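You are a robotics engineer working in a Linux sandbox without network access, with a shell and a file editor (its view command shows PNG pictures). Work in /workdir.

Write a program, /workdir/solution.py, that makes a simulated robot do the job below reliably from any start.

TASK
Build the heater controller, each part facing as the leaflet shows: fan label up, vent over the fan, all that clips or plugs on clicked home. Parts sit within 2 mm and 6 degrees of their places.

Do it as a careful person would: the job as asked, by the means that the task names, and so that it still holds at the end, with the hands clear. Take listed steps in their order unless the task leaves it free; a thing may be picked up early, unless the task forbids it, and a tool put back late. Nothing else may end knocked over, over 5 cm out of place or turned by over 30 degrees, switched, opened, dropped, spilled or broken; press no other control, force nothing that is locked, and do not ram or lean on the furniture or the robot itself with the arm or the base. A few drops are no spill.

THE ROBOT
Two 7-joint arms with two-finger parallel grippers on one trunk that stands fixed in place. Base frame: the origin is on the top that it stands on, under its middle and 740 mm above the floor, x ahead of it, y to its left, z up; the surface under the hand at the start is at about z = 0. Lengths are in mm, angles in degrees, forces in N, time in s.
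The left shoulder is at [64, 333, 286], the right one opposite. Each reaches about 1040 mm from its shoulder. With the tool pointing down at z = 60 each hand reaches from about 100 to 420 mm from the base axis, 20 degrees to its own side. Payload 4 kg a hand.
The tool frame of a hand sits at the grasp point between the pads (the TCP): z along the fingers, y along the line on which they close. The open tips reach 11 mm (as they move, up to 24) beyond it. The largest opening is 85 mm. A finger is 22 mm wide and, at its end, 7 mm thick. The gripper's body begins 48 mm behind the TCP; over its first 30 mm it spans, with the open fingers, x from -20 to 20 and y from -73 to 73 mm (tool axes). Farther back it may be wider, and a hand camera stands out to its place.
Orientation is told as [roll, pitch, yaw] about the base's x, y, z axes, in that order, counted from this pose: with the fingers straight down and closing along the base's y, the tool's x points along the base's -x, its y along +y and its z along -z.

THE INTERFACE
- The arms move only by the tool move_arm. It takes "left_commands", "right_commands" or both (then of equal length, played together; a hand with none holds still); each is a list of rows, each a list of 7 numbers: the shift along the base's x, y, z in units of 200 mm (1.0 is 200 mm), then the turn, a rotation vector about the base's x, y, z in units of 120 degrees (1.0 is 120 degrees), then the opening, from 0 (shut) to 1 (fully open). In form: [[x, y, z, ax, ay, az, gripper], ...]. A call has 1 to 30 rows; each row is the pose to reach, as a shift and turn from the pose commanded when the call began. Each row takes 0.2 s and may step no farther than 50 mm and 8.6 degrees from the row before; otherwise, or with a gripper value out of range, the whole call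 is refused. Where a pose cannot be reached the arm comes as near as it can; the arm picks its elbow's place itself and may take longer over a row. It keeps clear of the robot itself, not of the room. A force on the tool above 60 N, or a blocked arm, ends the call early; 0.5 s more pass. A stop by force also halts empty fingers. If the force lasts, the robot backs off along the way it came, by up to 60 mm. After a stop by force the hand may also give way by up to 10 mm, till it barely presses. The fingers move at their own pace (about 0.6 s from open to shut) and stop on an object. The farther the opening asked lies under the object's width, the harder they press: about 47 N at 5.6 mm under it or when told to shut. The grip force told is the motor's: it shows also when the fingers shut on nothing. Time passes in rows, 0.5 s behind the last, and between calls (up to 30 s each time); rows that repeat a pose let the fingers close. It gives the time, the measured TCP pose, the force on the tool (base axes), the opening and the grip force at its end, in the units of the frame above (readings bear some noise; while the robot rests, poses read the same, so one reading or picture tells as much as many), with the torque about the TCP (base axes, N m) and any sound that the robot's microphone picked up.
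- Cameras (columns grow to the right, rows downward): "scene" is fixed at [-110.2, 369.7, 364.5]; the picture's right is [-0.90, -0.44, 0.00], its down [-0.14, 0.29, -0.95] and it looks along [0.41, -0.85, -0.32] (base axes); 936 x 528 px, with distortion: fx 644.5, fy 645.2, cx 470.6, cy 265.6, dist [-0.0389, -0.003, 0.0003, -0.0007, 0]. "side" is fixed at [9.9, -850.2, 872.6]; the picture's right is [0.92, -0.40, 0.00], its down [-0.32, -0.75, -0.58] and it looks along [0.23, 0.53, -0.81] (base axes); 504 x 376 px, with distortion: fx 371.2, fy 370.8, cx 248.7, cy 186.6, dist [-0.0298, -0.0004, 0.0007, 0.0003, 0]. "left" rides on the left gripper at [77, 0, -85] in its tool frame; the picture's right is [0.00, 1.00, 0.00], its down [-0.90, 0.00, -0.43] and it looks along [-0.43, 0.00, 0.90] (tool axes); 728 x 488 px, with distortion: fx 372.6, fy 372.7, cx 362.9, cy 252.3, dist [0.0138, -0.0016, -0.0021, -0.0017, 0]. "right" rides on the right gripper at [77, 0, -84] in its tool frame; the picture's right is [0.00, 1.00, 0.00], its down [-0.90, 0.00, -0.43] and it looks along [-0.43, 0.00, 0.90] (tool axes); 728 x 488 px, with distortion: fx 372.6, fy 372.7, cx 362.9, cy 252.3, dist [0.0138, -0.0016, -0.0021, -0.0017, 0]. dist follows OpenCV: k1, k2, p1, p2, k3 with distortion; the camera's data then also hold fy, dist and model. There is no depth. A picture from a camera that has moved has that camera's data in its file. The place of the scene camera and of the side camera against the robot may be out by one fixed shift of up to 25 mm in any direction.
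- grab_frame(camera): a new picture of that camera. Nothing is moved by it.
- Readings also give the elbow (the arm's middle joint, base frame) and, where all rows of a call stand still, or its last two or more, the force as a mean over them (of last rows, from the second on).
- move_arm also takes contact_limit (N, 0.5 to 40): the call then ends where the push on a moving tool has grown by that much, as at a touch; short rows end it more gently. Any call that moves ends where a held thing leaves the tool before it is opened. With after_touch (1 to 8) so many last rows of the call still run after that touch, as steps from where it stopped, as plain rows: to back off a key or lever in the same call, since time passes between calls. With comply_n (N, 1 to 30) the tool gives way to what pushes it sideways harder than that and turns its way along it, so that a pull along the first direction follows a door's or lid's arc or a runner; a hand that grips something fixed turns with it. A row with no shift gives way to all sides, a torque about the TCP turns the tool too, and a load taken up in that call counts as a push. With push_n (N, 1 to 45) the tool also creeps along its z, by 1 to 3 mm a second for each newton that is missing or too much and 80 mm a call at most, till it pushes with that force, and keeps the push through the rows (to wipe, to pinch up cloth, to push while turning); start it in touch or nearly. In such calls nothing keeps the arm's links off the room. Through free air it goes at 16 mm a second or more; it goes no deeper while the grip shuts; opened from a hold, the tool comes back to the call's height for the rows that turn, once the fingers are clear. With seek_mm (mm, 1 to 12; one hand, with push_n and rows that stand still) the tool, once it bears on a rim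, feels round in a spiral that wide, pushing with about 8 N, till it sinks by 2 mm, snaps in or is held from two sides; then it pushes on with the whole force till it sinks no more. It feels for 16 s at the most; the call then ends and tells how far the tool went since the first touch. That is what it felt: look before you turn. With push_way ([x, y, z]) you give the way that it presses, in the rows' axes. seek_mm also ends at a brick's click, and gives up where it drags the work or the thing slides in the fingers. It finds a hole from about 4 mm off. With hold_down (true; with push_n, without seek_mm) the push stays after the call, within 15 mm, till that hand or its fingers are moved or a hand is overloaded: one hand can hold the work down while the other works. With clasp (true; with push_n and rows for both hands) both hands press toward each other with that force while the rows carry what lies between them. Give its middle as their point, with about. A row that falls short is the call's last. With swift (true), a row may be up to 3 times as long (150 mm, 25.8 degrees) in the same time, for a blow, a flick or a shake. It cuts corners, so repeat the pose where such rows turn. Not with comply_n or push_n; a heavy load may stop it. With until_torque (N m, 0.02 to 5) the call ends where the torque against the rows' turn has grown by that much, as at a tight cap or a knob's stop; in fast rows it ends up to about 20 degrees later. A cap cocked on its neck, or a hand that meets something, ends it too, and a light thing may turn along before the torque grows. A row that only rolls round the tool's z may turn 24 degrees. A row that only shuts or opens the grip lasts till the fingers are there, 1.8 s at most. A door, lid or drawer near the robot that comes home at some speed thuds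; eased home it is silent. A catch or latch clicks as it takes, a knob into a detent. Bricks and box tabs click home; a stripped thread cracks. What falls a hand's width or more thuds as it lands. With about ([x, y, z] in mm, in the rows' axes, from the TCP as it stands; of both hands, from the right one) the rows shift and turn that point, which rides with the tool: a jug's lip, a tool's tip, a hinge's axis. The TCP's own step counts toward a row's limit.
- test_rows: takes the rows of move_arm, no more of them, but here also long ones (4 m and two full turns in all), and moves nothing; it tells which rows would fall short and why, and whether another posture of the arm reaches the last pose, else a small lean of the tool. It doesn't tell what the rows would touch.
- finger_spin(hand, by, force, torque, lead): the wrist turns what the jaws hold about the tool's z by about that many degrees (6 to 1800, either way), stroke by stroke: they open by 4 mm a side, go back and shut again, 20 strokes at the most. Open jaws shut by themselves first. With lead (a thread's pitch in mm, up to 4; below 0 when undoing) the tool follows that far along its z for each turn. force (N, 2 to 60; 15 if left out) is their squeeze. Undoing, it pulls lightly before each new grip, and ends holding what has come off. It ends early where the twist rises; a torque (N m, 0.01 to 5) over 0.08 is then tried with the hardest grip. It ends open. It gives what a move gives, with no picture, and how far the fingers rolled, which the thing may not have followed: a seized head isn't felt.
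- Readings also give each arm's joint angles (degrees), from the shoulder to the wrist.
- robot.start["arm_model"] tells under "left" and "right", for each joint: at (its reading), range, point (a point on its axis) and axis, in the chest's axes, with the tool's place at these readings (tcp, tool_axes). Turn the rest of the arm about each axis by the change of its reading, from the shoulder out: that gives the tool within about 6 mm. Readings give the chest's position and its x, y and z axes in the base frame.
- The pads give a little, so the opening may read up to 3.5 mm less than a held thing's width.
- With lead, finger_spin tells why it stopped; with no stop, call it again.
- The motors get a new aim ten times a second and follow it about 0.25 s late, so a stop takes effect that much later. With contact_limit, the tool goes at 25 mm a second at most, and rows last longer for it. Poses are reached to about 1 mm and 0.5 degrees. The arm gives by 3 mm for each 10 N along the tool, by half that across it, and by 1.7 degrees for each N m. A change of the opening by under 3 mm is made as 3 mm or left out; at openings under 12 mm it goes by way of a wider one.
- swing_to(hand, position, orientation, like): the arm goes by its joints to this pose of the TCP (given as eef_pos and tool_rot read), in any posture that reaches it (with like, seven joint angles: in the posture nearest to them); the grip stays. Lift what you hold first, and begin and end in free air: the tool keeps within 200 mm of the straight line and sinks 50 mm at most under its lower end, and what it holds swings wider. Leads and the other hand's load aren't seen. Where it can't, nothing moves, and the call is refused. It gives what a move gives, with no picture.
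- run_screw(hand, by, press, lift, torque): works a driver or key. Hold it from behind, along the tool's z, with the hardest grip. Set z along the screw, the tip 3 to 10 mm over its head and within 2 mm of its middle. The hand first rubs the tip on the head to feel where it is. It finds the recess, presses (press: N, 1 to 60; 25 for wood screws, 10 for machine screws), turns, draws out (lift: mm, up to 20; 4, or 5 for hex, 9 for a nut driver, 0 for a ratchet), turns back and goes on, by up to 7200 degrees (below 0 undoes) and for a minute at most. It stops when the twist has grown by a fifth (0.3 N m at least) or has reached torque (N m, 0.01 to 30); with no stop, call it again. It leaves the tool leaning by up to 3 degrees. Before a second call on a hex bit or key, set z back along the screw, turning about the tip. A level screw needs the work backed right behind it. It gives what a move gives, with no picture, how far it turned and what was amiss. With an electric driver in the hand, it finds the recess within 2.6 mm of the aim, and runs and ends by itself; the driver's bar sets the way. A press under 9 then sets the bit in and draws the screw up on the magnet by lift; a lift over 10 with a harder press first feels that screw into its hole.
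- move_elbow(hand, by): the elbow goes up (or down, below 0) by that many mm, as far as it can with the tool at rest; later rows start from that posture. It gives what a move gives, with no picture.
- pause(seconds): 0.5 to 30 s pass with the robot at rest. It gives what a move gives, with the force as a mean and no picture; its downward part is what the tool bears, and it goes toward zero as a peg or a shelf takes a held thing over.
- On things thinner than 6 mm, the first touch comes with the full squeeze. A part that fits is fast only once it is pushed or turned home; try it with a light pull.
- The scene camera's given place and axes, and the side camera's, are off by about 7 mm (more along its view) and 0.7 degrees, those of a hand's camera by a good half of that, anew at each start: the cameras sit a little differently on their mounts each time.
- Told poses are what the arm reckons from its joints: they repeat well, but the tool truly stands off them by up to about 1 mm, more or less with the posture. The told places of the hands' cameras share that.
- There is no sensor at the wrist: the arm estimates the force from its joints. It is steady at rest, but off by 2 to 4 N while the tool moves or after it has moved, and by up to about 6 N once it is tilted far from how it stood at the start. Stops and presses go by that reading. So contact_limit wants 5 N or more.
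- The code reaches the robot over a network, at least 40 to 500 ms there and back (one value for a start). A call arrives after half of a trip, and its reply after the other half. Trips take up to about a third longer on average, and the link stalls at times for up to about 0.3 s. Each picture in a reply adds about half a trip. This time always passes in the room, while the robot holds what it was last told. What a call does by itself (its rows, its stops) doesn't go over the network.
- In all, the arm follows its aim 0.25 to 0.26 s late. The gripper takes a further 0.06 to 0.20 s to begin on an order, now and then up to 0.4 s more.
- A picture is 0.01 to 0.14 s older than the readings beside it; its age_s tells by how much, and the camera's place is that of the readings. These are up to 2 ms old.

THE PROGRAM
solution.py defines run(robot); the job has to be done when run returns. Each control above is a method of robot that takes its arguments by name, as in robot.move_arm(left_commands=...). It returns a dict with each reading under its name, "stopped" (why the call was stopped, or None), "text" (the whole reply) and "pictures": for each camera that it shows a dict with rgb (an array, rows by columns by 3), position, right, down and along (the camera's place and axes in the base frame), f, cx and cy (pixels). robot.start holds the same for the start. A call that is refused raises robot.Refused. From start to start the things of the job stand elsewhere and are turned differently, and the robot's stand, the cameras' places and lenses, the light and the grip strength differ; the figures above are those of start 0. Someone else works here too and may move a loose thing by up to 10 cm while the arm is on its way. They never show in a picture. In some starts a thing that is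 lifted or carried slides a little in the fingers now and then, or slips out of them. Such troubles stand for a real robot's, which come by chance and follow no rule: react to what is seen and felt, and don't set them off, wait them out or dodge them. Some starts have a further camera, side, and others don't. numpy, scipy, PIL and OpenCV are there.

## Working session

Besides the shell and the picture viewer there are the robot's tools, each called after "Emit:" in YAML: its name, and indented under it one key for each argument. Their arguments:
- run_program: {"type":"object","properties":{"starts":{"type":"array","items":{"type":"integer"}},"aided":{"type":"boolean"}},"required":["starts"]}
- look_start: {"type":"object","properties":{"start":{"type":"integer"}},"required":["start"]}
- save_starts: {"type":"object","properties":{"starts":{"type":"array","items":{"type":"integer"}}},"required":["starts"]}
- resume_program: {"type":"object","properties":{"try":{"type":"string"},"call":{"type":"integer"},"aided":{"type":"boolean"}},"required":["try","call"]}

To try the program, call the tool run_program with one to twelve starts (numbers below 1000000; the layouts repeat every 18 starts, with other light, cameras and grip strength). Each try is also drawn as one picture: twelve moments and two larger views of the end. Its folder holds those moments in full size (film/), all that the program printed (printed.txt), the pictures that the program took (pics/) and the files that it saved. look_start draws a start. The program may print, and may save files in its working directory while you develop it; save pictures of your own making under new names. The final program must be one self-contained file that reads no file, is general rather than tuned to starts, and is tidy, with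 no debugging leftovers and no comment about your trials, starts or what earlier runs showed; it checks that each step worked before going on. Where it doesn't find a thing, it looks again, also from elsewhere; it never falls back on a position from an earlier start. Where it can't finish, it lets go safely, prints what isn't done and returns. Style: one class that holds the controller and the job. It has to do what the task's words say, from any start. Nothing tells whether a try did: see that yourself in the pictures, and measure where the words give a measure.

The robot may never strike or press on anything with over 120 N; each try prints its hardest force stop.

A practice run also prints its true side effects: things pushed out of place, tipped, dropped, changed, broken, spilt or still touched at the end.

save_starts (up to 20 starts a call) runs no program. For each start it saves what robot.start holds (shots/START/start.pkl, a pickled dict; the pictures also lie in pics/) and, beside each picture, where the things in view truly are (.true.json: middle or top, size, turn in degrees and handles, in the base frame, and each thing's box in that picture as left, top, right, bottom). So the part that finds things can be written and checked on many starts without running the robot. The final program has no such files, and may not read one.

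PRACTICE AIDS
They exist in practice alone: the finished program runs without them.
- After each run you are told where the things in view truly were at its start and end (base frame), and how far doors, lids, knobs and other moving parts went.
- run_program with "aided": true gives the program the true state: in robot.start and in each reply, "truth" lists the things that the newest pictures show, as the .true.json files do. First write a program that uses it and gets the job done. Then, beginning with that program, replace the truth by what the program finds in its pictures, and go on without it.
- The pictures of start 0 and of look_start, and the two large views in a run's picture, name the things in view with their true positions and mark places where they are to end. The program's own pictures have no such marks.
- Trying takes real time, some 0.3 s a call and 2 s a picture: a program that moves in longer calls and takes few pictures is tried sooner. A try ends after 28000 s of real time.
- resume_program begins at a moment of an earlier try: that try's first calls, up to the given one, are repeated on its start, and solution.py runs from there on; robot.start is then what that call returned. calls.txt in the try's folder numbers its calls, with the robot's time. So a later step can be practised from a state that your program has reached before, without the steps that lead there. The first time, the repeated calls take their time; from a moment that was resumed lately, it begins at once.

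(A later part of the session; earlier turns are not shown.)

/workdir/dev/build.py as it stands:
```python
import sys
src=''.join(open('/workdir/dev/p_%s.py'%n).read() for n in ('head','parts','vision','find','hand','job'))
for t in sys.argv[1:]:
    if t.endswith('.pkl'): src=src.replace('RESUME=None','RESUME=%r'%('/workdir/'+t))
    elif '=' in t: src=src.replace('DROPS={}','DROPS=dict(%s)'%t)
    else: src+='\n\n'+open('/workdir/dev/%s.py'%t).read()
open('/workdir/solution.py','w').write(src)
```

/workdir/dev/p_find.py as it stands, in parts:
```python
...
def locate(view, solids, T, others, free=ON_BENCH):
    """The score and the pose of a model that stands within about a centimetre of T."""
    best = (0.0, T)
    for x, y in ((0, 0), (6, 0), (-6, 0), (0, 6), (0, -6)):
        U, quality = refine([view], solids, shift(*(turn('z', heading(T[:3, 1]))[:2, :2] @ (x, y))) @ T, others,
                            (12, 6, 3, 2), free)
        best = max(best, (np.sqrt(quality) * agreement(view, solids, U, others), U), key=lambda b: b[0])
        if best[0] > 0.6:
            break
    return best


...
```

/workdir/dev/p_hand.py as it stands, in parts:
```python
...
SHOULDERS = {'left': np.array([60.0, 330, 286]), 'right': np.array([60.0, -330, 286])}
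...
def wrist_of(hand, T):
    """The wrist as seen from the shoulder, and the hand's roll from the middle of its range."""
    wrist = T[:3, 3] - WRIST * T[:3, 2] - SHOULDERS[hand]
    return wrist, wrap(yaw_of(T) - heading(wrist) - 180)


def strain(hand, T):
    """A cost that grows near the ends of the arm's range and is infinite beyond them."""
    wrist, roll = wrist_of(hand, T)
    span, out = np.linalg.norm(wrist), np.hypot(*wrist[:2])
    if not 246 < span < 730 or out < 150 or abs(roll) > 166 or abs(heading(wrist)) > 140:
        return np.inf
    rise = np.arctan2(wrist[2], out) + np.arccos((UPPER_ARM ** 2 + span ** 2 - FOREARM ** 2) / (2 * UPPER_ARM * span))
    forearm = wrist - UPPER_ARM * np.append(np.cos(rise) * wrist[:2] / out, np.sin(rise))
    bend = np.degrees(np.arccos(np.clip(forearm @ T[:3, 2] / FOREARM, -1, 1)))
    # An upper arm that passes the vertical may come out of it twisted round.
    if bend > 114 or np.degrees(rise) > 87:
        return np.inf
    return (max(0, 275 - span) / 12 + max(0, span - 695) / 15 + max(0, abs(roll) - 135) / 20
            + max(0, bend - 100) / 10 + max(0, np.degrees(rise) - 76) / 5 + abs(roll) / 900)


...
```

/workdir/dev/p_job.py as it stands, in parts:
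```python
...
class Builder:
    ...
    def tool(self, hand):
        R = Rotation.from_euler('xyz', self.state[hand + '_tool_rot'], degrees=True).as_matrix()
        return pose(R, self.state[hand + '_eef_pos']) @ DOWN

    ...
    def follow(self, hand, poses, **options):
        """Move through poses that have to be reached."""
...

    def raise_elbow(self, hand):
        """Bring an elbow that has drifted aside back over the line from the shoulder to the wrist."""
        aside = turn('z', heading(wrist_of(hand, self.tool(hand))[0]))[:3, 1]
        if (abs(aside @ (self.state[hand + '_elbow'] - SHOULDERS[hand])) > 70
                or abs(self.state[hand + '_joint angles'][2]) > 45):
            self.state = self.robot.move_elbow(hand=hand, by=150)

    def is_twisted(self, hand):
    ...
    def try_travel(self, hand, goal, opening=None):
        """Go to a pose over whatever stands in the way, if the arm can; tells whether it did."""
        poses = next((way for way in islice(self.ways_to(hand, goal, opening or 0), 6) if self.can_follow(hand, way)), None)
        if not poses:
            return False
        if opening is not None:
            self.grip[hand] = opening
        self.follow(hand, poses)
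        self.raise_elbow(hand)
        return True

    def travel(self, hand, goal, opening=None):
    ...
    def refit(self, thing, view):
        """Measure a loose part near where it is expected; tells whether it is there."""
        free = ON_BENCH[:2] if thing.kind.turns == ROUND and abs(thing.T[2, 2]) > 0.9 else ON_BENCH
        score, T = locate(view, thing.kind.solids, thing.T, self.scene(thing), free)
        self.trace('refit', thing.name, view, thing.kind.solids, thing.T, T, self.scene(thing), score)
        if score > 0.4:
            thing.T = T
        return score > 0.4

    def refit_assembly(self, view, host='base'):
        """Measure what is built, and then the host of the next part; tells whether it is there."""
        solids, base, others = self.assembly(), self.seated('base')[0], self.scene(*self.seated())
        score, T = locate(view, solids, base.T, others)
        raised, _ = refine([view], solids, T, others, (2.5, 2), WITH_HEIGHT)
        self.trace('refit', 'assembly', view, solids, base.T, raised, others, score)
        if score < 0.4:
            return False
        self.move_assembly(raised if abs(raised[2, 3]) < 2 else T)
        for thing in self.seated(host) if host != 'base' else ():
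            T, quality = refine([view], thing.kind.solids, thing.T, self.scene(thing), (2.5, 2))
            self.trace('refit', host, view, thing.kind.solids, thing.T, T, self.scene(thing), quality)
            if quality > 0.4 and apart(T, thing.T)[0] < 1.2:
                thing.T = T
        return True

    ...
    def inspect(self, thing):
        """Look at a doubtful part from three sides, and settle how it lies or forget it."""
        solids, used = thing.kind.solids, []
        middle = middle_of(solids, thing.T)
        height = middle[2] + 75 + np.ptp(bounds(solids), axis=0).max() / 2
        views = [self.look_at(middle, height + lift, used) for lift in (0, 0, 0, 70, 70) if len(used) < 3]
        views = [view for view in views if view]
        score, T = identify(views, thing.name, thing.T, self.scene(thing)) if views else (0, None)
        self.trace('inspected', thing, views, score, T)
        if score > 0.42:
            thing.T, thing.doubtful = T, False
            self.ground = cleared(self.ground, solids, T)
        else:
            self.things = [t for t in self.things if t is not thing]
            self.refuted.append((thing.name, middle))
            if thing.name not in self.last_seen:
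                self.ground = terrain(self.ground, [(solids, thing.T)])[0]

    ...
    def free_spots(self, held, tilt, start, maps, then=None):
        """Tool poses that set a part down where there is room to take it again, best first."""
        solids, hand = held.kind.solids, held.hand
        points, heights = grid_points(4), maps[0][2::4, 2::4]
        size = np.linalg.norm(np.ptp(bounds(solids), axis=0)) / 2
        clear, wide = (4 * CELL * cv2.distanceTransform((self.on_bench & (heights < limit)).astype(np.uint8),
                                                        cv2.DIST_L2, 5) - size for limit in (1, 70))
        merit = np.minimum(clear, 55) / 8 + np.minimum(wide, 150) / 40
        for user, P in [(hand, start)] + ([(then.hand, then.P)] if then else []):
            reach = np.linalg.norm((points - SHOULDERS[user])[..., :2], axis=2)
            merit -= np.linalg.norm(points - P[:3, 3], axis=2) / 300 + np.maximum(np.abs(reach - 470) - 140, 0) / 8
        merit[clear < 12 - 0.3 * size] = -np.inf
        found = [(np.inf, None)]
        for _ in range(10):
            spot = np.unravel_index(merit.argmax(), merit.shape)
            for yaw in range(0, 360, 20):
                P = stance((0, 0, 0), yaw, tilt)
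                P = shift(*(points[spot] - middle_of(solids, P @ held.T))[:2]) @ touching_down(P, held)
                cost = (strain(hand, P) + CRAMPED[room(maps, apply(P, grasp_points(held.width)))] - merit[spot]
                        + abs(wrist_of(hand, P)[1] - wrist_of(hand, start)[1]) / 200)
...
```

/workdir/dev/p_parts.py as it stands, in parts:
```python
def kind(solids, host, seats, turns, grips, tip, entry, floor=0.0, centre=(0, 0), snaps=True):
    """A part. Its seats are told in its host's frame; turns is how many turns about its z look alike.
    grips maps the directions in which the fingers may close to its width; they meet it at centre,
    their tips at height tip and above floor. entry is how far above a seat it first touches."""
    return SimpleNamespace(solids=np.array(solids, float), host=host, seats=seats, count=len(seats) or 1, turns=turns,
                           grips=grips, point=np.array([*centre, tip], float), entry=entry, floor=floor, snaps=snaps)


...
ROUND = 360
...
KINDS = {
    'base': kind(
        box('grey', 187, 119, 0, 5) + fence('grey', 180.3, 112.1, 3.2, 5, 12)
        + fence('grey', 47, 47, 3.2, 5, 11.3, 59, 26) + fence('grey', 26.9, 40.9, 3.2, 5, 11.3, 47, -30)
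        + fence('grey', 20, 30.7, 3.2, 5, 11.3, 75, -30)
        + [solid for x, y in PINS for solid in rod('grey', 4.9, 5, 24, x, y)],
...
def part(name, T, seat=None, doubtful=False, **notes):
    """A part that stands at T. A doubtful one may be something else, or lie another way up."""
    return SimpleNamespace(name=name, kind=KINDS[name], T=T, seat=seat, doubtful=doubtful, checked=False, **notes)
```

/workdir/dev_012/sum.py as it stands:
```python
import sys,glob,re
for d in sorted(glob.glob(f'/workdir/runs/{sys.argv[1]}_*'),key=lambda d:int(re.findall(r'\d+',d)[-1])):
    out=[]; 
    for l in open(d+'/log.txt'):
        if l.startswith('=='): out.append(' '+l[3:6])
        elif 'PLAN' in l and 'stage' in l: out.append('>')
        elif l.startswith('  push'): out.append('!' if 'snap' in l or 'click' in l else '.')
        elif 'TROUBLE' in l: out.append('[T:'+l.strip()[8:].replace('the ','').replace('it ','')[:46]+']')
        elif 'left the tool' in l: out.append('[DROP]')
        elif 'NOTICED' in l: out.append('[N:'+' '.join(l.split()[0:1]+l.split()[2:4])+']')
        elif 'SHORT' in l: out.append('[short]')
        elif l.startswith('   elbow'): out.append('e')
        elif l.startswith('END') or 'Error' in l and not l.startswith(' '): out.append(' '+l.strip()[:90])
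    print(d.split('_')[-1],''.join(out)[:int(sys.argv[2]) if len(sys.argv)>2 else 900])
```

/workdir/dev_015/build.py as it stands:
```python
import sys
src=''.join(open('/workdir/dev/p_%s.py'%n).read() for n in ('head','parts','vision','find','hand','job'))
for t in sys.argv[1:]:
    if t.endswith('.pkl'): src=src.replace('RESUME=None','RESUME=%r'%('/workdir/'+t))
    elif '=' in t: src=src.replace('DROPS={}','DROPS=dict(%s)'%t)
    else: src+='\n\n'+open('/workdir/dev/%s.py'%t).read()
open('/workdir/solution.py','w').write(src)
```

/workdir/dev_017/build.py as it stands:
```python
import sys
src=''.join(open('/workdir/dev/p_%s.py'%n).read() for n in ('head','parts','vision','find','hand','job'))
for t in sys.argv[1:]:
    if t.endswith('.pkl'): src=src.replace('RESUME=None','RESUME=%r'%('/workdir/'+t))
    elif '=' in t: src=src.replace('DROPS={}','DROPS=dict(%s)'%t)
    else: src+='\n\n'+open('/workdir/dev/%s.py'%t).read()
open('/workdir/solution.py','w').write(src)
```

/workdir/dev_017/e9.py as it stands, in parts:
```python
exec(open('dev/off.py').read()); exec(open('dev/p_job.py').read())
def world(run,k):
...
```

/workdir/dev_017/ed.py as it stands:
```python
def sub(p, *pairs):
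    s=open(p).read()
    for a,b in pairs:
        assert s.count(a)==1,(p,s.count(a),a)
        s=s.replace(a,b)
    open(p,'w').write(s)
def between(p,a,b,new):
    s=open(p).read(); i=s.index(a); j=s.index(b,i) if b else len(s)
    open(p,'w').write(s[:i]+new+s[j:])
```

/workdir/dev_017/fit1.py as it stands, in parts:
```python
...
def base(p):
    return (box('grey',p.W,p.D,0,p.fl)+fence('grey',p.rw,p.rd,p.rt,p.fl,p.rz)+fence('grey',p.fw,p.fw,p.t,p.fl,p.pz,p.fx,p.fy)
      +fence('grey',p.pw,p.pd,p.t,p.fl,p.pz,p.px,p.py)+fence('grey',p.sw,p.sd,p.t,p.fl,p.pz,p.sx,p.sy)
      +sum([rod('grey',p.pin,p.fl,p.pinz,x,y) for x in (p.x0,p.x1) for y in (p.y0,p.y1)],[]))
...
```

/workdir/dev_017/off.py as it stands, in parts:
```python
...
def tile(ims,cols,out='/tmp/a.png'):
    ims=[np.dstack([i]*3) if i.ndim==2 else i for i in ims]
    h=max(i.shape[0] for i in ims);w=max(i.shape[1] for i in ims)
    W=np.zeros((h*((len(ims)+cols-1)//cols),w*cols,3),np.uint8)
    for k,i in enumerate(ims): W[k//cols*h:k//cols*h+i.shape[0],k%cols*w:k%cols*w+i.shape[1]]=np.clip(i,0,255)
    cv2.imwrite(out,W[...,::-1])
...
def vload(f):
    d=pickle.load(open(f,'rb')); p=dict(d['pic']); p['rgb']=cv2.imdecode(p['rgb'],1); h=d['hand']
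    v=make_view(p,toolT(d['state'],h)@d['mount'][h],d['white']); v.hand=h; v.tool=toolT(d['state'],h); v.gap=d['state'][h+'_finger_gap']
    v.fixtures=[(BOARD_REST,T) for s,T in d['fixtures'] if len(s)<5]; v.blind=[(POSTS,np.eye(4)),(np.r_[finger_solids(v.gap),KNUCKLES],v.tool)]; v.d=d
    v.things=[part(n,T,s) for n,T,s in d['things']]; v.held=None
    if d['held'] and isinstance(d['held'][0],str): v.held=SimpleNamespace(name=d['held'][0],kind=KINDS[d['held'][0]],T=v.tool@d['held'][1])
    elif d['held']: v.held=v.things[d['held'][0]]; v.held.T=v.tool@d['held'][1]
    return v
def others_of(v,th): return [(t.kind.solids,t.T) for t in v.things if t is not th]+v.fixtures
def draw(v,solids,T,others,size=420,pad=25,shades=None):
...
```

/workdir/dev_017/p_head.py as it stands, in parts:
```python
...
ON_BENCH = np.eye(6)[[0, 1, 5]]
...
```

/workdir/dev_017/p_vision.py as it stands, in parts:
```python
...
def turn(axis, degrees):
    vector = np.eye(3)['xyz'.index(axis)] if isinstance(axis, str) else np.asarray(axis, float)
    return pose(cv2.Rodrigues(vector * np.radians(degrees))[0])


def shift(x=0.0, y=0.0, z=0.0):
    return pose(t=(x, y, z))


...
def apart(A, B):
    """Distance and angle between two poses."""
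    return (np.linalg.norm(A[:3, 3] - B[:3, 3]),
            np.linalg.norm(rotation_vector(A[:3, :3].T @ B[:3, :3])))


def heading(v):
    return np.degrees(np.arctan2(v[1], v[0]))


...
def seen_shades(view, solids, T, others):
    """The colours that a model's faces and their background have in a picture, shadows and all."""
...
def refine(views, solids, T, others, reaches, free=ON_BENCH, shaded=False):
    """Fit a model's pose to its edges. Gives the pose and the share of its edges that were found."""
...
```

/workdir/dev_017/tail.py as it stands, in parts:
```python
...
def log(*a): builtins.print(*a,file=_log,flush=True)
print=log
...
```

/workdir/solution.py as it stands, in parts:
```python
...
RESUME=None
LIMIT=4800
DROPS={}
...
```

```bash
cd /workdir && python3 - <<'E'
exec(open('dev/ed.py').read())
sub('dev/p_job.py',
('''        if score > 0.4:
            thing.T = T
        return score > 0.4
''','''        there = score > (0.2 if thing.inspected else 0.4)
        if there:
            thing.T = T
        return there
'''),
("        if score < 0.4:\n            return False\n        self.move_assembly","        if score < (0.26 if np.less(apart(T, base.T), 2.5).all() else 0.4):\n            return False\n        self.move_assembly"),
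("            thing.T, thing.doubtful = T, False\n","            thing.T, thing.doubtful, thing.inspected = T, False, True\n"),
('''    def raise_elbow(self, hand):
        """Bring an elbow that has drifted aside back over the line from the shoulder to the wrist."""
        aside = turn('z', heading(wrist_of(hand, self.tool(hand))[0]))[:3, 1]
        if (abs(aside @ (self.state[hand + '_elbow'] - SHOULDERS[hand])) > 70
                or abs(self.state[hand + '_joint angles'][2]) > 45):
            self.state = self.robot.move_elbow(hand=hand, by=150)
''','''    def has_drifted(self, hand):
        """Whether an elbow is no longer over the line from the shoulder to the wrist."""
        aside = turn('z', heading(wrist_of(hand, self.tool(hand))[0]))[:3, 1]
        return (abs(aside @ (self.state[hand + '_elbow'] - SHOULDERS[hand])) > 70
                or abs(self.state[hand + '_joint angles'][2]) > 45)

    def raise_elbow(self, hand):
        if self.has_drifted(hand):
            self.state = self.robot.move_elbow(hand=hand, by=150)
'''),
('''        self.follow(hand, poses)
        self.raise_elbow(hand)
        return True
''','''        while poses:
            count = 6 if self.has_drifted(hand) else 20
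            self.follow(hand, poses[:count])
            self.raise_elbow(hand)
            poses = poses[count:]
        return True
'''),
('''            reach = np.linalg.norm((points - SHOULDERS[user])[..., :2], axis=2)
            merit -= np.linalg.norm(points - P[:3, 3], axis=2) / 300 + np.maximum(np.abs(reach - 470) - 140, 0) / 8
''','''            out = (points - SHOULDERS[user]).transpose(2, 0, 1)
            merit -= (np.linalg.norm(points - P[:3, 3], axis=2) / 300 + behind_pole(user, out) / 2
                      + np.maximum(np.abs(np.hypot(*out[:2]) - 470) - 140, 0) / 8)
'''))
sub('dev/p_parts.py',("    return SimpleNamespace(name=name, kind=KINDS[name], T=T, seat=seat, doubtful=doubtful, checked=False, **notes)",
"    return SimpleNamespace(name=name, kind=KINDS[name], T=T, seat=seat, doubtful=doubtful, inspected=False,\n                           checked=False, **notes)"))
sub('dev/p_hand.py',
('''def strain(hand, T):''','''def behind_pole(hand, out):
    """By how many degrees a direction from a shoulder lies beyond the camera's pole, which crowds the elbow."""
    return np.maximum(heading(out) * (1 if hand == 'right' else -1) - 98, 0)


def strain(hand, T):'''),
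("            + max(0, bend - 100) / 10 + max(0, np.degrees(rise) - 76) / 5 + abs(roll) / 900)",
 "            + max(0, bend - 100) / 10 + max(0, np.degrees(rise) - 76) / 5 + behind_pole(hand, wrist) / 5\n            + abs(roll) / 900)"))
sub('dev/p_find.py',('''    for x, y in ((0, 0), (6, 0), (-6, 0), (0, 6), (0, -6)):
        U, quality = refine([view], solids, shift(*(turn('z', heading(T[:3, 1]))[:2, :2] @ (x, y))) @ T, others,
                            (12, 6, 3, 2), free)
''','''    for x, y, glare in ((0, 0, False), (6, 0, False), (-6, 0, False), (0, 6, False), (0, -6, False), (0, 0, True)):
        U, quality = refine([view], solids, shift(*(turn('z', heading(T[:3, 1]))[:2, :2] @ (x, y))) @ T, others,
                            (6, 3, 2) if glare else (12, 6, 3, 2), free, glare)
'''))
E
cat > dev/e12.py <<'E'
exec(open('dev/off.py').read()); import re
ims=[]; seen=set()
for f in sorted(glob.glob('runs/01[5-7]*/log.txt')):
    run=f.split('/')[1]
    for l in open(f):
        m=re.match(r'  v(\d+) refit (\w+) s=([\d.]+) d \[(.*?)\]',l)
        if not m or float(m[3])>.52 or m[2] in('assembly','board','hood') or (run,m[2]) in seen: continue
        seen.add((run,m[2]))
        v=vload(f'runs/{run}/v{int(m[1]):03d}.pkl'); name=m[2]
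        th=min((t for t in v.things if t.name==name and not t.seat),key=lambda t:np.linalg.norm((t.T-v.tool)[:2,3]))
        o=others_of(v,th); s,T=locate(v,th.kind.solids,th.T,o,ON_BENCH[:2] if th.kind.turns==ROUND and abs(th.T[2,2])>.9 else ON_BENCH)
        print(run,m[1],name,m[3],m[4],'new',round(s,2),(T-th.T)[:3,3]); ims.append(draw(v,th.kind.solids,T,o,size=230,pad=10,shades=seen_shades(v,th.kind.solids,T,o)))
tile(ims,7)
E
python3 dev/e12.py
```

```text
015_start13 582 clip 0.51 -0.68 -1.1   0.   new 0.49 [-0.7  -1.07  0.  ]
015_start15 37 clip 0.00 0. 0. 0. new 0.0 [0. 0. 0.]
015_start15 266 sensor 0.25 -0.02  0.23  0.   new 0.25 [-0.02  0.23  0.  ]
016_start17 46 relay 0.50 -0.51 -0.44  0.   new 0.64 [-0.48 -0.45  0.  ]
016_start20 25 spacer 0.48  0.93 -0.31  0.   new 0.54 [ 0.92 -0.29  0.  ]
016_start20 66 plug 0.29 0.95 0.93 0.   new 0.29 [0.95 0.93 0.  ]
016_start25 38 relay 0.42 -0.15 -0.5   0.   new 0.42 [-0.15 -0.5   0.  ]
016_start26 74 sensor 0.50  0.24 -0.19  0.   new 0.64 [ 0.24 -0.18  0.  ]
016_start27 67 sensor 0.48 -0.59  1.14  0.   new 0.6 [-0.57  1.13  0.  ]
016_start33 15 spacer 0.00 0. 0. 0. new 0.0 [0. 0. 0.]
017_start18 63 relay 0.51 -3.46  2.51  0.   new 0.51 [-3.46  2.51  0.  ]
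017_start18 101 radio 0.49 0.2  0.05 0.   new 0.54 [0.19 0.08 0.  ]
017_start19 9 spacer 0.00  3.98 -0.72  0.   new 0.0 [-0.51 -0.68  0.  ]
017_start19 56 plug 0.40  0.45 -0.37  0.   new 0.5 [ 0.49 -0.56  0.  ]
017_start21 53 plug 0.42 -0.37  0.8   0.   new 0.42 [-0.37  0.8   0.  ]
017_start21 56 fan 0.38 -0.26 -0.61  0.   new 0.46 [-0.2  0.3  0. ]
017_start38 20 spacer 0.47 -0.03  0.74  0.   new 0.51 [-0.08  0.81  0.  ]
017_start38 72 plug 0.47 -1.33  1.84  0.   new 0.47 [-1.33  1.84  0.  ]
017_start38 95 power 0.40  1.15 -2.55  0.   new 0.4 [ 1.15 -2.55  0.  ]
017_start41 58 plug 0.42 0.29 0.16 0.   new 0.42 [0.29 0.16 0.  ]
```

View /tmp/a.png

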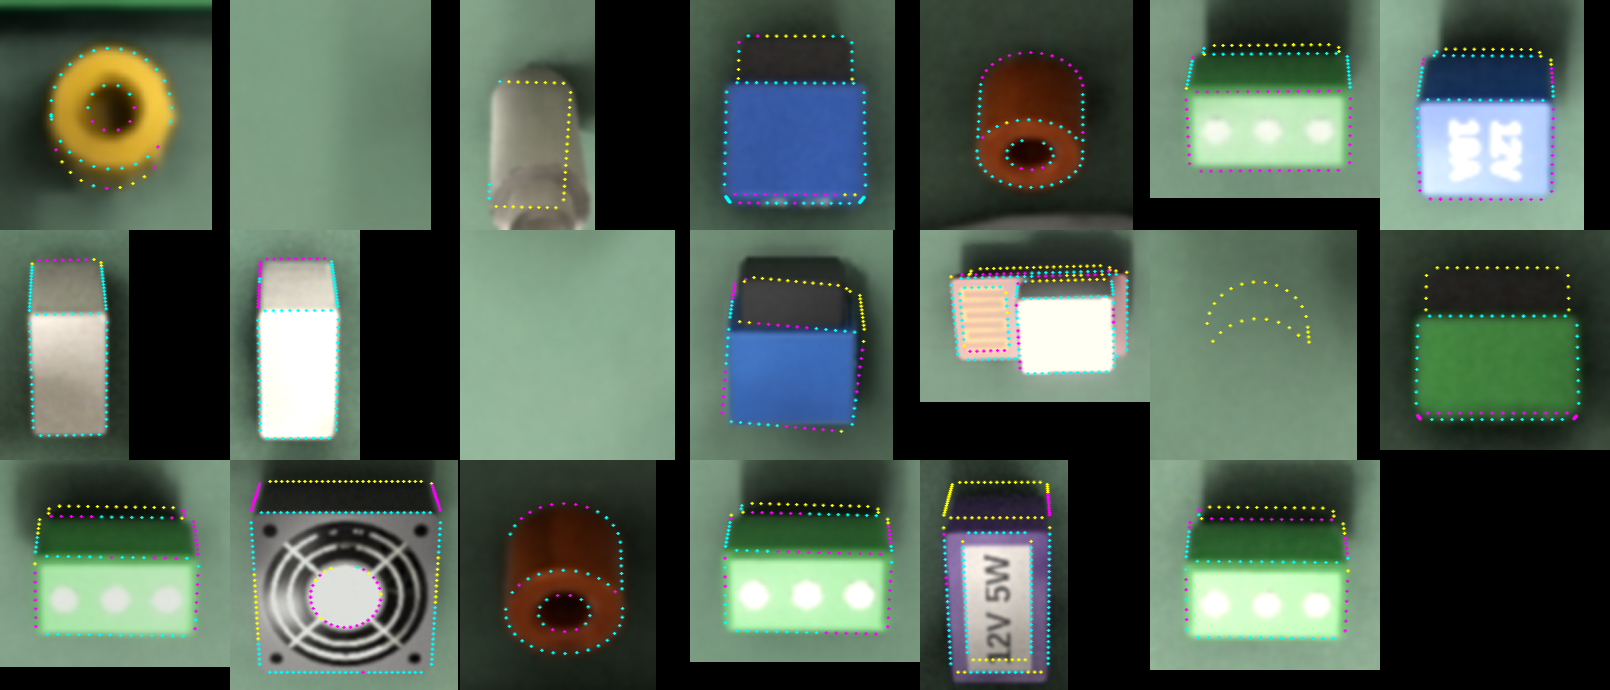

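```bash
cd /workdir && timeout 500 python3 dev/dry.py 0 3 8 2>&1 | cut -c1-600; python3 dev/build.py tail hood=1,display=1,knob=1,power=1,fan=1,board=1,radio=1 && sed -i 's/^LIMIT=4800/LIMIT=7000/' solution.py && grep -n '^DROPS\|^LIMIT' solution.py
```

```text
0: [l90] spa:r(1) [r-90] spa:l(1) spa:l18(4) spa:l18(4) [l90] boa:r(1) cli:r(0) [r-90] cli:l(1) [l90] cli:r(1) cli:r-32(6) [r-90] rel:r>0(11) rel:r-39>90(7) rel:r(0) [r-90] rel:l18>0(12) rel:l>0(11) rel:l-39>90(8) [l90] rel:r(2) rad:r(1) plu:r-45>90(8) plu:r(1) fan:r(0) sen:r-18(3) pow:r(1) hoo:r(0) dis:r(0) kno:r-6(1) kno:r-12(2)  sim 525 real 13
3: [l90] spa:r(1) spa:r(1) [r-90] spa:l-12(3) spa:l-6(2) boa:l-6(2) cli:l(1) cli:l(0) [l90] cli:r(1) cli:r(1) [r-90] rel:l-45>90(8) rel:l(0) rel:l>0(11) rel:l-45>90(8) rel:l(2) rad:l-6(4) [l90] plu:r-39>90(8) plu:r(1) fan:r(0) sen:r(0) [r-90] pow:l-12(5) [l90] hoo:r(1) dis:r(0) kno:r(0) kno:r-6(1)  sim 543 real 17
8: [l90] [r25] spa:l(1) spa:l(1) spa:l(1) [l90] spa:r12(4) boa:r(0) [r25] cli:l(1) cli:l(1) cli:l(1) cli:l(0) rel:l-45>90(7) rel:l(0) rel:l-39>90(8) rel:l6(2) [l90] rad:r(2) plu:r45>-90(8) plu:r>0(6) plu:r(2) fan:r(0) sen:r(0) pow:r(0) hoo:r(1) [r25] dis:l(1) [l90] kno:r(1) kno:r(0)  sim 431 real 17
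1845:LIMIT=7000
1846:DROPS=dict(hood=1,display=1,knob=1,power=1,fan=1,board=1,radio=1)
```

Emit:
run_program:
  starts: [24,28,29,30,31,32,35,56]

```text
start 24: the program ran to its end; ended at 2500 s after 1610 calls; force stops 0; side effects: none; picture: runs/018_start24/film.png
truly, at the start (base frame, mm): controller base middle [324.0, -412.0, 13.0], turned -90.0 degrees; controller board middle [372.0, -245.0, 17.0], turned -90.0 degrees; cooling fan middle [62.0, -675.0, 10.0], turned 83.0 degrees; power module middle [326.0, -580.0, 11.0], turned -113.0 degrees; humidity sensor middle [244.0, -541.0, 12.0], turned 68.0 degrees; board spacer middle [196.0, -452.0, 5.0], turned 63.0 degrees; board spacer middle [51.0, -428.0, 5.0], turned 8.0 degrees; board spacer middle [196.0, -275.0, 5.0], turned 131.0 degrees; board spacer middle [438.0, -144.0, 5.0], turned 31.0 degrees; board clip middle [228.0, -105.0, 6.0], turned -70.0 degrees; board clip middle [237.0, -497.0, 6.0], turned -157.0 degrees; board clip middle [282.0, -229.0, 6.0], turned -156.0 degrees; board clip middle [462.0, -338.0, 6.0], turned -22.0 degrees; relay middle [412.0, -518.0, 8.0], turned -38.0 degrees; relay middle [114.0, -403.0, 8.0], turned 45.0 degrees; radio module middle [237.0, -161.0, 9.0], turned 108.0 degrees
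truly, at the end (base frame, mm): controller base middle [323.0, -410.0, 13.0], turned -89.0 degrees; controller board middle [323.0, -382.0, 19.0], turned -89.0 degrees; cooling fan middle [351.0, -468.0, 15.0], turned -179.0 degrees; power module middle [295.0, -457.0, 16.0], turned -89.0 degrees; humidity sensor middle [296.0, -485.0, 20.0], turned 91.0 degrees; board spacer middle [345.0, -426.0, 10.0], turned 65.0 degrees; board spacer middle [303.0, -427.0, 10.0], turned 24.0 degrees; board spacer middle [301.0, -337.0, 10.0], turned 129.0 degrees; board spacer middle [343.0, -336.0, 10.0], turned 0.0 degrees; board clip middle [343.0, -336.0, 23.0], turned -114.0 degrees; board clip middle [303.0, -427.0, 23.0], turned -111.0 degrees; board clip middle [301.0, -337.0, 23.0], turned 175.0 degrees; board clip middle [345.0, -426.0, 23.0], turned -20.0 degrees; relay middle [323.0, -373.0, 28.0], turned -89.0 degrees; relay middle [323.0, -353.0, 28.0], turned -89.0 degrees; radio module middle [323.0, -394.0, 25.0], turned -89.0 degrees

start 28: the program ran to its end; ended at 5097 s after 3306 calls; force stops 0; side effects: none; picture: runs/018_start28/film.png
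truly, at the start (base frame, mm): controller base middle [323.0, -330.0, 13.0], turned 88.0 degrees; controller board middle [407.0, -134.0, 17.0], turned -106.0 degrees; cooling fan middle [107.0, -431.0, 10.0], turned -67.0 degrees; power module middle [173.0, -578.0, 11.0], turned -162.0 degrees; humidity sensor middle [381.0, -519.0, 12.0], turned -174.0 degrees; board spacer middle [228.0, -470.0, 5.0], turned -51.0 degrees; board spacer middle [181.0, -258.0, 5.0], turned -52.0 degrees; board spacer middle [109.0, -115.0, 5.0], turned -141.0 degrees; board spacer middle [142.0, -103.0, 5.0], turned -82.0 degrees; board clip middle [287.0, -73.0, 6.0], turned 173.0 degrees; board clip middle [167.0, -423.0, 6.0], turned -96.0 degrees; board clip middle [159.0, -214.0, 6.0], turned 14.0 degrees; board clip middle [395.0, 10.0, 6.0], turned 178.0 degrees; relay middle [218.0, -324.0, 8.0], turned 95.0 degrees; relay middle [490.0, -35.0, 8.0], turned -70.0 degrees; radio module middle [44.0, -76.0, 9.0], turned 163.0 degrees
truly, at the end (base frame, mm): controller base middle [323.0, -331.0, 13.0], turned 88.0 degrees; controller board middle [322.0, -358.0, 19.0], turned 88.0 degrees; cooling fan middle [227.0, -402.0, 10.0], turned 26.0 degrees; power module middle [355.0, -285.0, 16.0], turned -92.0 degrees; humidity sensor middle [355.0, -257.0, 17.0], turned -92.0 degrees; board spacer middle [300.0, -403.0, 10.0], turned -68.0 degrees; board spacer middle [342.0, -404.0, 10.0], turned -24.0 degrees; board clip middle [300.0, -403.0, 23.0], turned 111.0 degrees; board clip middle [344.0, -314.0, 23.0], turned -114.0 degrees; board clip middle [342.0, -404.0, 23.0], turned 116.0 degrees; relay middle [322.0, -367.0, 28.0], turned 88.0 degrees; relay middle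 [321.0, -387.0, 28.0], turned 88.0 degrees; radio module middle [364.0, -41.0, 9.0], turned -158.0 degrees; terminal plug middle [323.0, -328.0, 28.0], turned 88.0 degrees; controller hood middle [323.0, -331.0, 32.0], turned 88.0 degrees; display module middle [323.0, -331.0, 57.0], turned 88.0 degrees

start 29: the program ran to its end; ended at 2917 s after 1983 calls; force stops 0; side effects: none; picture: runs/018_start29/film.png
truly, at the start (base frame, mm): controller base middle [325.0, -390.0, 13.0], turned -90.0 degrees; controller board middle [364.0, -178.0, 17.0], turned -67.0 degrees; cooling fan middle [72.0, -507.0, 10.0], turned -75.0 degrees; power module middle [227.0, -556.0, 11.0], turned -113.0 degrees; humidity sensor middle [305.0, -585.0, 12.0], turned -64.0 degrees; board spacer middle [458.0, -472.0, 5.0], turned -78.0 degrees; board spacer middle [349.0, -543.0, 5.0], turned 59.0 degrees; board spacer middle [213.0, -282.0, 5.0], turned 77.0 degrees; board spacer middle [484.0, -245.0, 5.0], turned -110.0 degrees; board clip middle [213.0, -112.0, 6.0], turned 122.0 degrees; board clip middle [204.0, -397.0, 6.0], turned 98.0 degrees; board clip middle [160.0, -418.0, 6.0], turned -94.0 degrees; board clip middle [521.0, -109.0, 6.0], turned 5.0 degrees; relay middle [256.0, -87.0, 8.0], turned 137.0 degrees; relay middle [242.0, -168.0, 8.0], turned -134.0 degrees; radio module middle [481.0, -410.0, 9.0], turned 120.0 degrees
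truly, at the end (base frame, mm): controller base middle [327.0, -391.0, 13.0], turned -90.0 degrees; controller board middle [320.0, -347.0, 22.0], turned -79.0 degrees; cooling fan middle [72.0, -507.0, 10.0], turned -75.0 degrees; power module middle [227.0, -556.0, 11.0], turned -113.0 degrees; humidity sensor middle [305.0, -585.0, 12.0], turned -64.0 degrees; board spacer middle [348.0, -408.0, 10.0], turned -79.0 degrees; board spacer middle [348.0, -318.0, 10.0], turned 104.0 degrees; board spacer middle [306.0, -318.0, 10.0], turned 69.0 degrees; board spacer middle [305.0, -408.0, 10.0], turned -170.0 degrees; board clip middle [348.0, -408.0, 23.0], turned -120.0 degrees; board clip middle [306.0, -408.0, 23.0], turned 98.0 degrees; board clip middle [160.0, -418.0, 6.0], turned -94.0 degrees; board clip middle [371.0, -314.0, 11.0], turned -106.0 degrees; relay middle [256.0, -87.0, 8.0], turned 137.0 degrees; relay middle [242.0, -168.0, 8.0], turned -134.0 degrees; radio module middle [481.0, -410.0, 9.0], turned 120.0 degrees

start 30: the program ran to its end; ended at 1459 s after 1199 calls; force stops 0; side effects: none; picture: runs/018_start30/film.png
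truly, at the start (base frame, mm): controller base middle [205.0, 6.0, 13.0], turned -86.0 degrees; controller board middle [248.0, 180.0, 17.0], turned -75.0 degrees; cooling fan middle [257.0, -382.0, 10.0], turned -139.0 degrees; power module middle [26.0, -231.0, 11.0], turned -100.0 degrees; humidity sensor middle [91.0, -70.0, 12.0], turned -133.0 degrees; board spacer middle [112.0, 207.0, 5.0], turned -91.0 degrees; board spacer middle [147.0, -135.0, 5.0], turned 63.0 degrees; board spacer middle [352.0, 222.0, 5.0], turned -51.0 degrees; board spacer middle [167.0, 163.0, 5.0], turned 35.0 degrees; board clip middle [325.0, -172.0, 6.0], turned -74.0 degrees; board clip middle [281.0, 298.0, 6.0], turned -73.0 degrees; board clip middle [43.0, 189.0, 6.0], turned -109.0 degrees; board clip middle [173.0, 282.0, 6.0], turned -128.0 degrees; relay middle [373.0, -29.0, 8.0], turned -144.0 degrees; relay middle [344.0, -94.0, 8.0], turned -125.0 degrees; radio module middle [335.0, 89.0, 9.0], turned -20.0 degrees
truly, at the end (base frame, mm): controller base middle [208.0, 10.0, 13.0], turned -86.0 degrees; controller board middle [205.0, 38.0, 19.0], turned -86.0 degrees; cooling fan middle [237.0, -47.0, 15.0], turned 94.0 degrees; power module middle [181.0, -39.0, 16.0], turned -86.0 degrees; humidity sensor middle [183.0, -67.0, 17.0], turned -86.0 degrees; board spacer middle [229.0, -6.0, 10.0], turned -60.0 degrees; board spacer middle [188.0, -9.0, 10.0], turned 66.0 degrees; board clip middle [182.0, 82.0, 23.0], turned -26.0 degrees; board clip middle [224.0, 84.0, 23.0], turned -84.0 degrees; board clip middle [230.0, -5.0, 23.0], turned -135.0 degrees; board clip middle [188.0, -8.0, 23.0], turned -94.0 degrees; relay middle [205.0, 47.0, 28.0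], turned -86.0 degrees; relay middle [203.0, 67.0, 28.0], turned -86.0 degrees; radio module middle [206.0, 26.0, 25.0], turned -86.0 degrees; terminal plug middle [207.0, 7.0, 26.0], turned -87.0 degrees; controller hood middle [208.0, 10.0, 32.0], turned -86.0 degrees

start 31: the program ran to its end; ended at 2120 s after 1158 calls; force stops 0; side effects: none; picture: runs/018_start31/film.png
truly, at the start (base frame, mm): controller base middle [235.0, -423.0, 13.0], turned -93.0 degrees; controller board middle [340.0, -231.0, 17.0], turned -90.0 degrees; cooling fan middle [6.0, -551.0, 10.0], turned -135.0 degrees; power module middle [180.0, -635.0, 11.0], turned 40.0 degrees; humidity sensor middle [301.0, -548.0, 12.0], turned -24.0 degrees; board spacer middle [61.0, -570.0, 5.0], turned -94.0 degrees; board spacer middle [316.0, -100.0, 5.0], turned -112.0 degrees; board spacer middle [276.0, -98.0, 5.0], turned 166.0 degrees; board spacer middle [377.0, -407.0, 5.0], turned -171.0 degrees; board clip middle [418.0, -380.0, 6.0], turned 155.0 degrees; board clip middle [97.0, 21.0, 6.0], turned -89.0 degrees; board clip middle [272.0, -298.0, 6.0], turned -10.0 degrees; board clip middle [377.0, -78.0, 6.0], turned -89.0 degrees; relay middle [195.0, -248.0, 8.0], turned 26.0 degrees; relay middle [402.0, -170.0, 8.0], turned -78.0 degrees; radio module middle [265.0, -229.0, 9.0], turned 68.0 degrees
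truly, at the end (base frame, mm): controller base middle [235.0, -420.0, 13.0], turned -93.0 degrees; controller board middle [270.0, -381.0, 17.0], turned -143.0 degrees; cooling fan middle [6.0, -551.0, 10.0], turned -135.0 degrees; power module middle [180.0, -635.0, 11.0], turned 40.0 degrees; humidity sensor middle [301.0, -548.0, 12.0], turned -24.0 degrees; board spacer middle [213.0, -436.0, 10.0], turned -97.0 degrees; board spacer middle [260.0, -349.0, 10.0], turned -130.0 degrees; board spacer middle [218.0, -347.0, 10.0], turned 149.0 degrees; board spacer middle [256.0, -439.0, 10.0], turned 171.0 degrees; board clip middle [255.0, -438.0, 23.0], turned -103.0 degrees; board clip middle [213.0, -436.0, 23.0], turned -137.0 degrees; board clip middle [260.0, -349.0, 23.0], turned -14.0 degrees; board clip middle [218.0, -346.0, 23.0], turned -107.0 degrees; relay middle [195.0, -248.0, 8.0], turned 26.0 degrees; relay middle [402.0, -170.0, 8.0], turned -78.0 degrees; radio module middle [265.0, -229.0, 9.0], turned 68.0 degrees

start 32: the program ran to its end; ended at 2776 s after 1745 calls; force stops 0; side effects: none; picture: runs/018_start32/film.png
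truly, at the start (base frame, mm): controller base middle [333.0, -422.0, 13.0], turned -85.0 degrees; controller board middle [434.0, -245.0, 17.0], turned -102.0 degrees; cooling fan middle [72.0, -651.0, 10.0], turned -45.0 degrees; power module middle [52.0, -569.0, 11.0], turned -170.0 degrees; humidity sensor middle [235.0, -832.0, 12.0], turned 49.0 degrees; board spacer middle [175.0, -405.0, 5.0], turned -104.0 degrees; board spacer middle [191.0, -288.0, 5.0], turned -112.0 degrees; board spacer middle [152.0, -176.0, 5.0], turned -179.0 degrees; board spacer middle [460.0, -158.0, 5.0], turned -49.0 degrees; board clip middle [233.0, -258.0, 6.0], turned 86.0 degrees; board clip middle [127.0, -568.0, 6.0], turned 104.0 degrees; board clip middle [456.0, -340.0, 6.0], turned -157.0 degrees; board clip middle [265.0, -78.0, 6.0], turned 86.0 degrees; relay middle [295.0, -241.0, 8.0], turned -35.0 degrees; relay middle [359.0, -49.0, 8.0], turned -62.0 degrees; radio module middle [61.0, -224.0, 9.0], turned 53.0 degrees
truly, at the end (base frame, mm): controller base middle [333.0, -419.0, 13.0], turned -85.0 degrees; controller board middle [331.0, -391.0, 19.0], turned -85.0 degrees; cooling fan middle [364.0, -475.0, 15.0], turned 5.0 degrees; power module middle [308.0, -468.0, 16.0], turned -85.0 degrees; humidity sensor middle [315.0, -496.0, 21.0], turned 91.0 degrees; board clip middle [314.0, -438.0, 23.0], turned 76.0 degrees; board clip middle [306.0, -348.0, 23.0], turned 168.0 degrees; board clip middle [356.0, -434.0, 23.0], turned -152.0 degrees; board clip middle [348.0, -344.0, 23.0], turned 31.0 degrees; relay middle [328.0, -362.0, 28.0], turned -85.0 degrees; relay middle [330.0, -382.0, 28.0], turned -84.0 degrees; radio module middle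 [332.0, -403.0, 25.0], turned -85.0 degrees; terminal plug middle [333.0, -421.0, 27.0], turned -85.0 degrees; controller hood middle [380.0, -552.0, 39.0], turned -8.0 degrees; display module middle [454.0, -427.0, 10.0], turned 156.0 degrees; red control knob middle [351.0, -265.0, 7.0], turned 151.0 degrees

start 35: the program ran to its end; ended at 3574 s after 2219 calls; force stops 0; side effects: none; picture: runs/018_start35/film.png
truly, at the start (base frame, mm): controller base middle [308.0, 131.0, 13.0], turned -135.0 degrees; controller board middle [461.0, 224.0, 17.0], turned -142.0 degrees; cooling fan middle [97.0, 90.0, 10.0], turned -70.0 degrees; power module middle [106.0, -7.0, 11.0], turned 49.0 degrees; humidity sensor middle [142.0, 271.0, 12.0], turned 37.0 degrees; board spacer middle [596.0, 391.0, 5.0], turned -14.0 degrees; board spacer middle [440.0, 300.0, 5.0], turned -83.0 degrees; board spacer middle [385.0, 322.0, 5.0], turned -141.0 degrees; board spacer middle [486.0, 474.0, 5.0], turned -21.0 degrees; board clip middle [417.0, 357.0, 6.0], turned -97.0 degrees; board clip middle [345.0, 7.0, 6.0], turned 67.0 degrees; board clip middle [175.0, 129.0, 6.0], turned 17.0 degrees; board clip middle [631.0, 162.0, 6.0], turned 114.0 degrees; relay middle [633.0, 241.0, 8.0], turned 26.0 degrees; relay middle [454.0, 79.0, 8.0], turned -55.0 degrees; radio module middle [310.0, 335.0, 9.0], turned 80.0 degrees
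truly, at the end (base frame, mm): controller base middle [308.0, 132.0, 13.0], turned -135.0 degrees; controller board middle [328.0, 151.0, 19.0], turned -135.0 degrees; cooling fan middle [196.0, 56.0, 20.0], turned -67.0 degrees; power module middle [254.0, 120.0, 16.0], turned 45.0 degrees; humidity sensor middle [234.0, 101.0, 17.0], turned 45.0 degrees; board spacer middle [345.0, 199.0, 10.0], turned -44.0 degrees; board spacer middle [311.0, 105.0, 10.0], turned -115.0 degrees; board spacer middle [281.0, 135.0, 10.0], turned -168.0 degrees; board spacer middle [375.0, 169.0, 10.0], turned -67.0 degrees; board clip middle [375.0, 169.0, 23.0], turned -128.0 degrees; board clip middle [345.0, 199.0, 23.0], turned 66.0 degrees; board clip middle [311.0, 105.0, 23.0], turned 2.0 degrees; board clip middle [282.0, 135.0, 23.0], turned 69.0 degrees; relay middle [349.0, 172.0, 28.0], turned -135.0 degrees; relay middle [335.0, 158.0, 28.0], turned -135.0 degrees; radio module middle [320.0, 143.0, 25.0], turned -135.0 degrees

start 56: the program ran to its end; ended at 3540 s after 2022 calls; force stops 0; side effects: none; picture: runs/018_start56/film.png
truly, at the start (base frame, mm): controller base middle [207.0, 114.0, 13.0], turned -139.0 degrees; controller board middle [400.0, 256.0, 17.0], turned -145.0 degrees; cooling fan middle [152.0, 352.0, 10.0], turned -52.0 degrees; power module middle [-8.0, -88.0, 11.0], turned 170.0 degrees; humidity sensor middle [33.0, 109.0, 12.0], turned 141.0 degrees; board spacer middle [235.0, 329.0, 5.0], turned -17.0 degrees; board spacer middle [99.0, 273.0, 5.0], turned 47.0 degrees; board spacer middle [610.0, 258.0, 5.0], turned -169.0 degrees; board spacer middle [540.0, 165.0, 5.0], turned 115.0 degrees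; board clip middle [351.0, 321.0, 6.0], turned -56.0 degrees; board clip middle [95.0, 47.0, 6.0], turned 17.0 degrees; board clip middle [461.0, 215.0, 6.0], turned 69.0 degrees; board clip middle [255.0, 248.0, 6.0], turned -138.0 degrees; relay middle [456.0, 447.0, 8.0], turned 141.0 degrees; relay middle [296.0, 416.0, 8.0], turned 70.0 degrees; radio module middle [619.0, 130.0, 9.0], turned 64.0 degrees
truly, at the end (base frame, mm): controller base middle [210.0, 118.0, 13.0], turned -138.0 degrees; controller board middle [231.0, 136.0, 19.0], turned -138.0 degrees; cooling fan middle [116.0, 140.0, 16.0], turned 161.0 degrees; power module middle [-8.0, -88.0, 11.0], turned 170.0 degrees; humidity sensor middle [134.0, 90.0, 17.0], turned -138.0 degrees; board spacer middle [279.0, 150.0, 10.0], turned -35.0 degrees; board spacer middle [184.0, 122.0, 10.0], turned 39.0 degrees; board spacer middle [211.0, 91.0, 10.0], turned 138.0 degrees; board spacer middle [251.0, 182.0, 10.0], turned 120.0 degrees; board clip middle [211.0, 91.0, 23.0], turned -105.0 degrees; board clip middle [184.0, 122.0, 23.0], turned -1.0 degrees; board clip middle [279.0, 150.0, 23.0], turned 80.0 degrees; board clip middle [251.0, 182.0, 23.0], turned -140.0 degrees; relay middle [238.0, 143.0, 28.0], turned 42.0 degrees; relay middle [253.0, 156.0, 28.0], turned -139.0 degrees; radio module middle [222.0, 128.0, 25.0], turned -138.0 degrees
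```

```bash
cd /workdir && python3 dev/sum.py 018 1500 | sed 's/spa\. //g; s/cli! //g'
```

```text
start24  boa[DROP][N:board 0.63][I:board 0.51][DROP][N:board 0.46][I:board 0.56]. rel>.! rel>..! rad[DROP][N:radio 0.67][I:radio 0.65][T:has slid in fingers].[I:radio 0.58]! plu>.! fan[DROP][N:fan 0.32][I:fan 0.37][N:fan 0.75][I:fan 0.60]. sen. pow[DROP][N:power 0.83][I:power 0.71]. hoo[DROP][N:hood 0.40][I:hood 0.30][N:hood 0.30][I:hood 0.17][N:hood 0.40][I:hood 0.27][N:hood 0.34][I:hood 0.12][T:no hood is to be seen][N:hood 0.45][I:hood 0.26][T:no hood is to be seen{x4}] GAVE UP Error the hood: no hood is to be seen dis IndexError: list index out of range END t 2499.8 real 2811 calls 1610
start28  spa[short]UU[I:spacer 0.44][I:spacer 0.50][T:there is no way to take there]UU[I:spacer 0.39][I:spacer 0.70][T:there is no way to take there][N:spacer 0.77][I:spacer 0.74]. boa[DROP][N:board 0.40][I:board 0.51]. cli.! rel>.[short]U! rel>..! rad>>[DROP][N:radio 0.53][I:radio 0.49]>[T:right arm was stopped: stopped in row 2 (right]>[T:left arm was stopped: stopped in row 3 (left h]>[T:left arm fell short]>[N:radio 0.55][I:radio 0.51]>[T:left arm was stopped: stopped in row 2 (left h]>[T:left arm fell short]>>[T:left arm was stopped: stopped in row 3 (left h]>[T:left arm was stopped: stopped in row 3 (left h]>[DROP][N:radio 0.73][I:radio 0.60]>[T:left arm was stopped: stopped in row 3 (left h]>[T:left arm was stopped: stopped in row 2 (left h]>U>[T:left arm was stopped: stopped in row 2 (left h]>[T:right arm was stopped: stopped in row 3 (right]>>[T:right arm was stopped: stopped in row 2 (right]>U>[T:right arm was stopped: stopped in row 1 (right]>>[T:fingers did not close on it][N:radio 0.55][I:radio 0.46]>[T:left arm was stopped: stopped in row 2 (left h]>[T:right arm was stopped: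 stopped in row 3 (right]>[T:right arm was stopped: stopped in row 2 (right]>[T:right arm was stopped: stopped in row 2 (right]>[T:left arm was stopped: stopped in row 1 (left h]>[T:right arm was stopped: stopped in row 3 (right]>[T:right arm fell short] GAVE UP Error the radio: the right arm fell short plu>.! fanU[DROP][N:fan 0.34][I:fan 0.16][N:fan 0.30][I:fan 0.13][N:
start29  spa[T:fingers did not close on it][N:spacer 0.54][I:spacer 0.59]. boa[DROP][N:board 0.42][I:board 0.28][N:board 0.55][I:board 0.19][T:no board is to be seen][N:board 0.47][I:board 0.10][T:no board is to be seen{x4}] GAVE UP Error the board: no board is to be seen cli.......[T:does not go in].[I:clip 0.67].[T:right arm fell short].[I:clip 0.62].......[T:does not go in].[I:clip 0.64].......[T:does not go in].[I:clip 0.67].......[T:does not go in].[I:clip 0.66]! cli.[T:base was not where had been].[I:clip 0.68][T:left arm fell short].[I:clip 0.65][T:left arm fell short].[I:clip 0.71][T:left arm fell short].[I:clip 0.65][T:left arm fell short].[I:clip 0.67][T:left arm fell short] GAVE UP Error the clip: the left arm fell short. cli[I:clip 0.71]! rel IndexError: list index out of range END t 2916.7 real 2937 calls 1983
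start30  boa[DROP][N:board 0.43][I:board 0.57]. cli.! rel>.! rel>.>.! rad[DROP][N:radio 0.78][I:radio 0.64][N:radio 0.72][I:radio 0.66]! plu>.>.! fanU[DROP][N:fan 0.50][I:fan 0.60]. sen. pow>[DROP][N:power 0.76][I:power 0.73]. hoo boa hoo[DROP][N:hood 0.82][I:hood 0.76][DROP][N:hood 0.77][I:hood 0.74][DROP][N:hood 0.87][I:hood 0.78]! dis[DROP][N:display 0.78][I:display 0.76].! kno! kno! END t 1459.2 real 1970 calls 1199
start31  boa[DROP][N:board 0.39][I:board 0.20][N:board 0.38][I:board 0.23][T:no board is to be seen{x5}] GAVE UP Error the board: no board is to be seen rel IndexError: list index out of range END t 2119.4 real 1968 calls 1158
start32  spa.. boa[DROP][N:board 0.66][I:board 0.48]. rel>.! rel>.>.! radU>[DROP][N:radio 0.66][I:radio 0.64]! plu>.U! fan[DROP][N:fan 0.75][I:fan 0.54]. sen. pow[DROP][N:power 0.84][I:power 0.78]. hoo[DROP][N:hood 0.40][I:hood 0.28][N:hood 0.35][I:hood 0.18][short][short][T:left arm fell short][N:hood 0.32][I:hood 0.24][N:hood 0.32][I:hood 0.27][T:no hood is to be seen][T:no hood is to be seen][N:hood 0.30][I:hood 0.17][T:no hood is to be seen{x3}] GAVE UP Error the hood: no hood is to be seen dis IndexError: list index out of range END t 2776.0 real 2860 calls 1745
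start35  boa[DROP][N:board 0.37][I:board 0.49]. cli.! cli.! rel>.U.! rel>.! rad[DROP][N:radio 0.50][I:radio 0.61].! plu>.! fan[DROP][N:fan 0.44][I:fan 0.19][N:fan 0.52][I:fan 0.13][T:no fan is to be seen][N:fan 0.44][I:fan 0.18][N:fan 0.47][I:fan 0.14][T:no fan is to be seen{x4}] GAVE UP Error the fan: no fan is to be seen sen. pow>.. hoo[DROP][N:hood 0.40][I:hood 0.63][T:right arm was stopped: stopped in row 1 (right].[I:hood 0.70][T:right arm was stopped: stopped in row 1 (right].[I:hood 0.70][T:has slid in fingers].[I:hood 0.71].! dis[DROP][N:display 0.65][I:display 0.60]>.>.>[N:fan 0.53]>.[I:display 0.50]>.>.[I:display 0.58]>[short][T:left arm fell short].U[I:display 0.59]>.[I:display 0.72]! knoU! kno[DROP][N:knob 0.85][I:knob 0.73]! END t 3574.0 real 4166 calls 2219
start56  spa[I:spacer 0.54]. spa[N:spacer 0.74][I:spacer 0.71]. spa>.. boa[DROP][N:board 0.46][I:board 0.60]. cli.! rel>.! rel>..! rad[DROP][N:radio 0.65][I:radio 0.56]>..! plu>.>.[N:plug 0.67][I:plug 0.57]! fan>.[DROP][N:fan 0.30][I:fan 0.26][N:fan 0.37][I:fan 0.32][T:no fan is to be seen][short]U{x4}[N:fan 0.40][I:fan 0.16][N:fan 0.31][I:fan 0.17][T:no fan is to be seen] GAVE UP Error the fan: no fan is to be seen sen. pow>[DROP]UU[I:power 0.65][T:there is no way to take there]UU[I:power 0.64][T:there is no way to take there]UU[I:power 0.64][T:there is no way to take there]UU[I:power 0.63][T:there is no way to take there]UU[I:power 0.64][T:there is no way to take there] GAVE UP Error the power: there is no way to take it there hoo[N:hood 0.58][I:hood 0.63][T:right arm fell short].[I:hood 0.7{x4}4][T:right arm fell short] GAVE UP Error the hood: the right arm fell short. dis IndexError: list index out of range END t 3540.0 real 4242 calls 2022
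```

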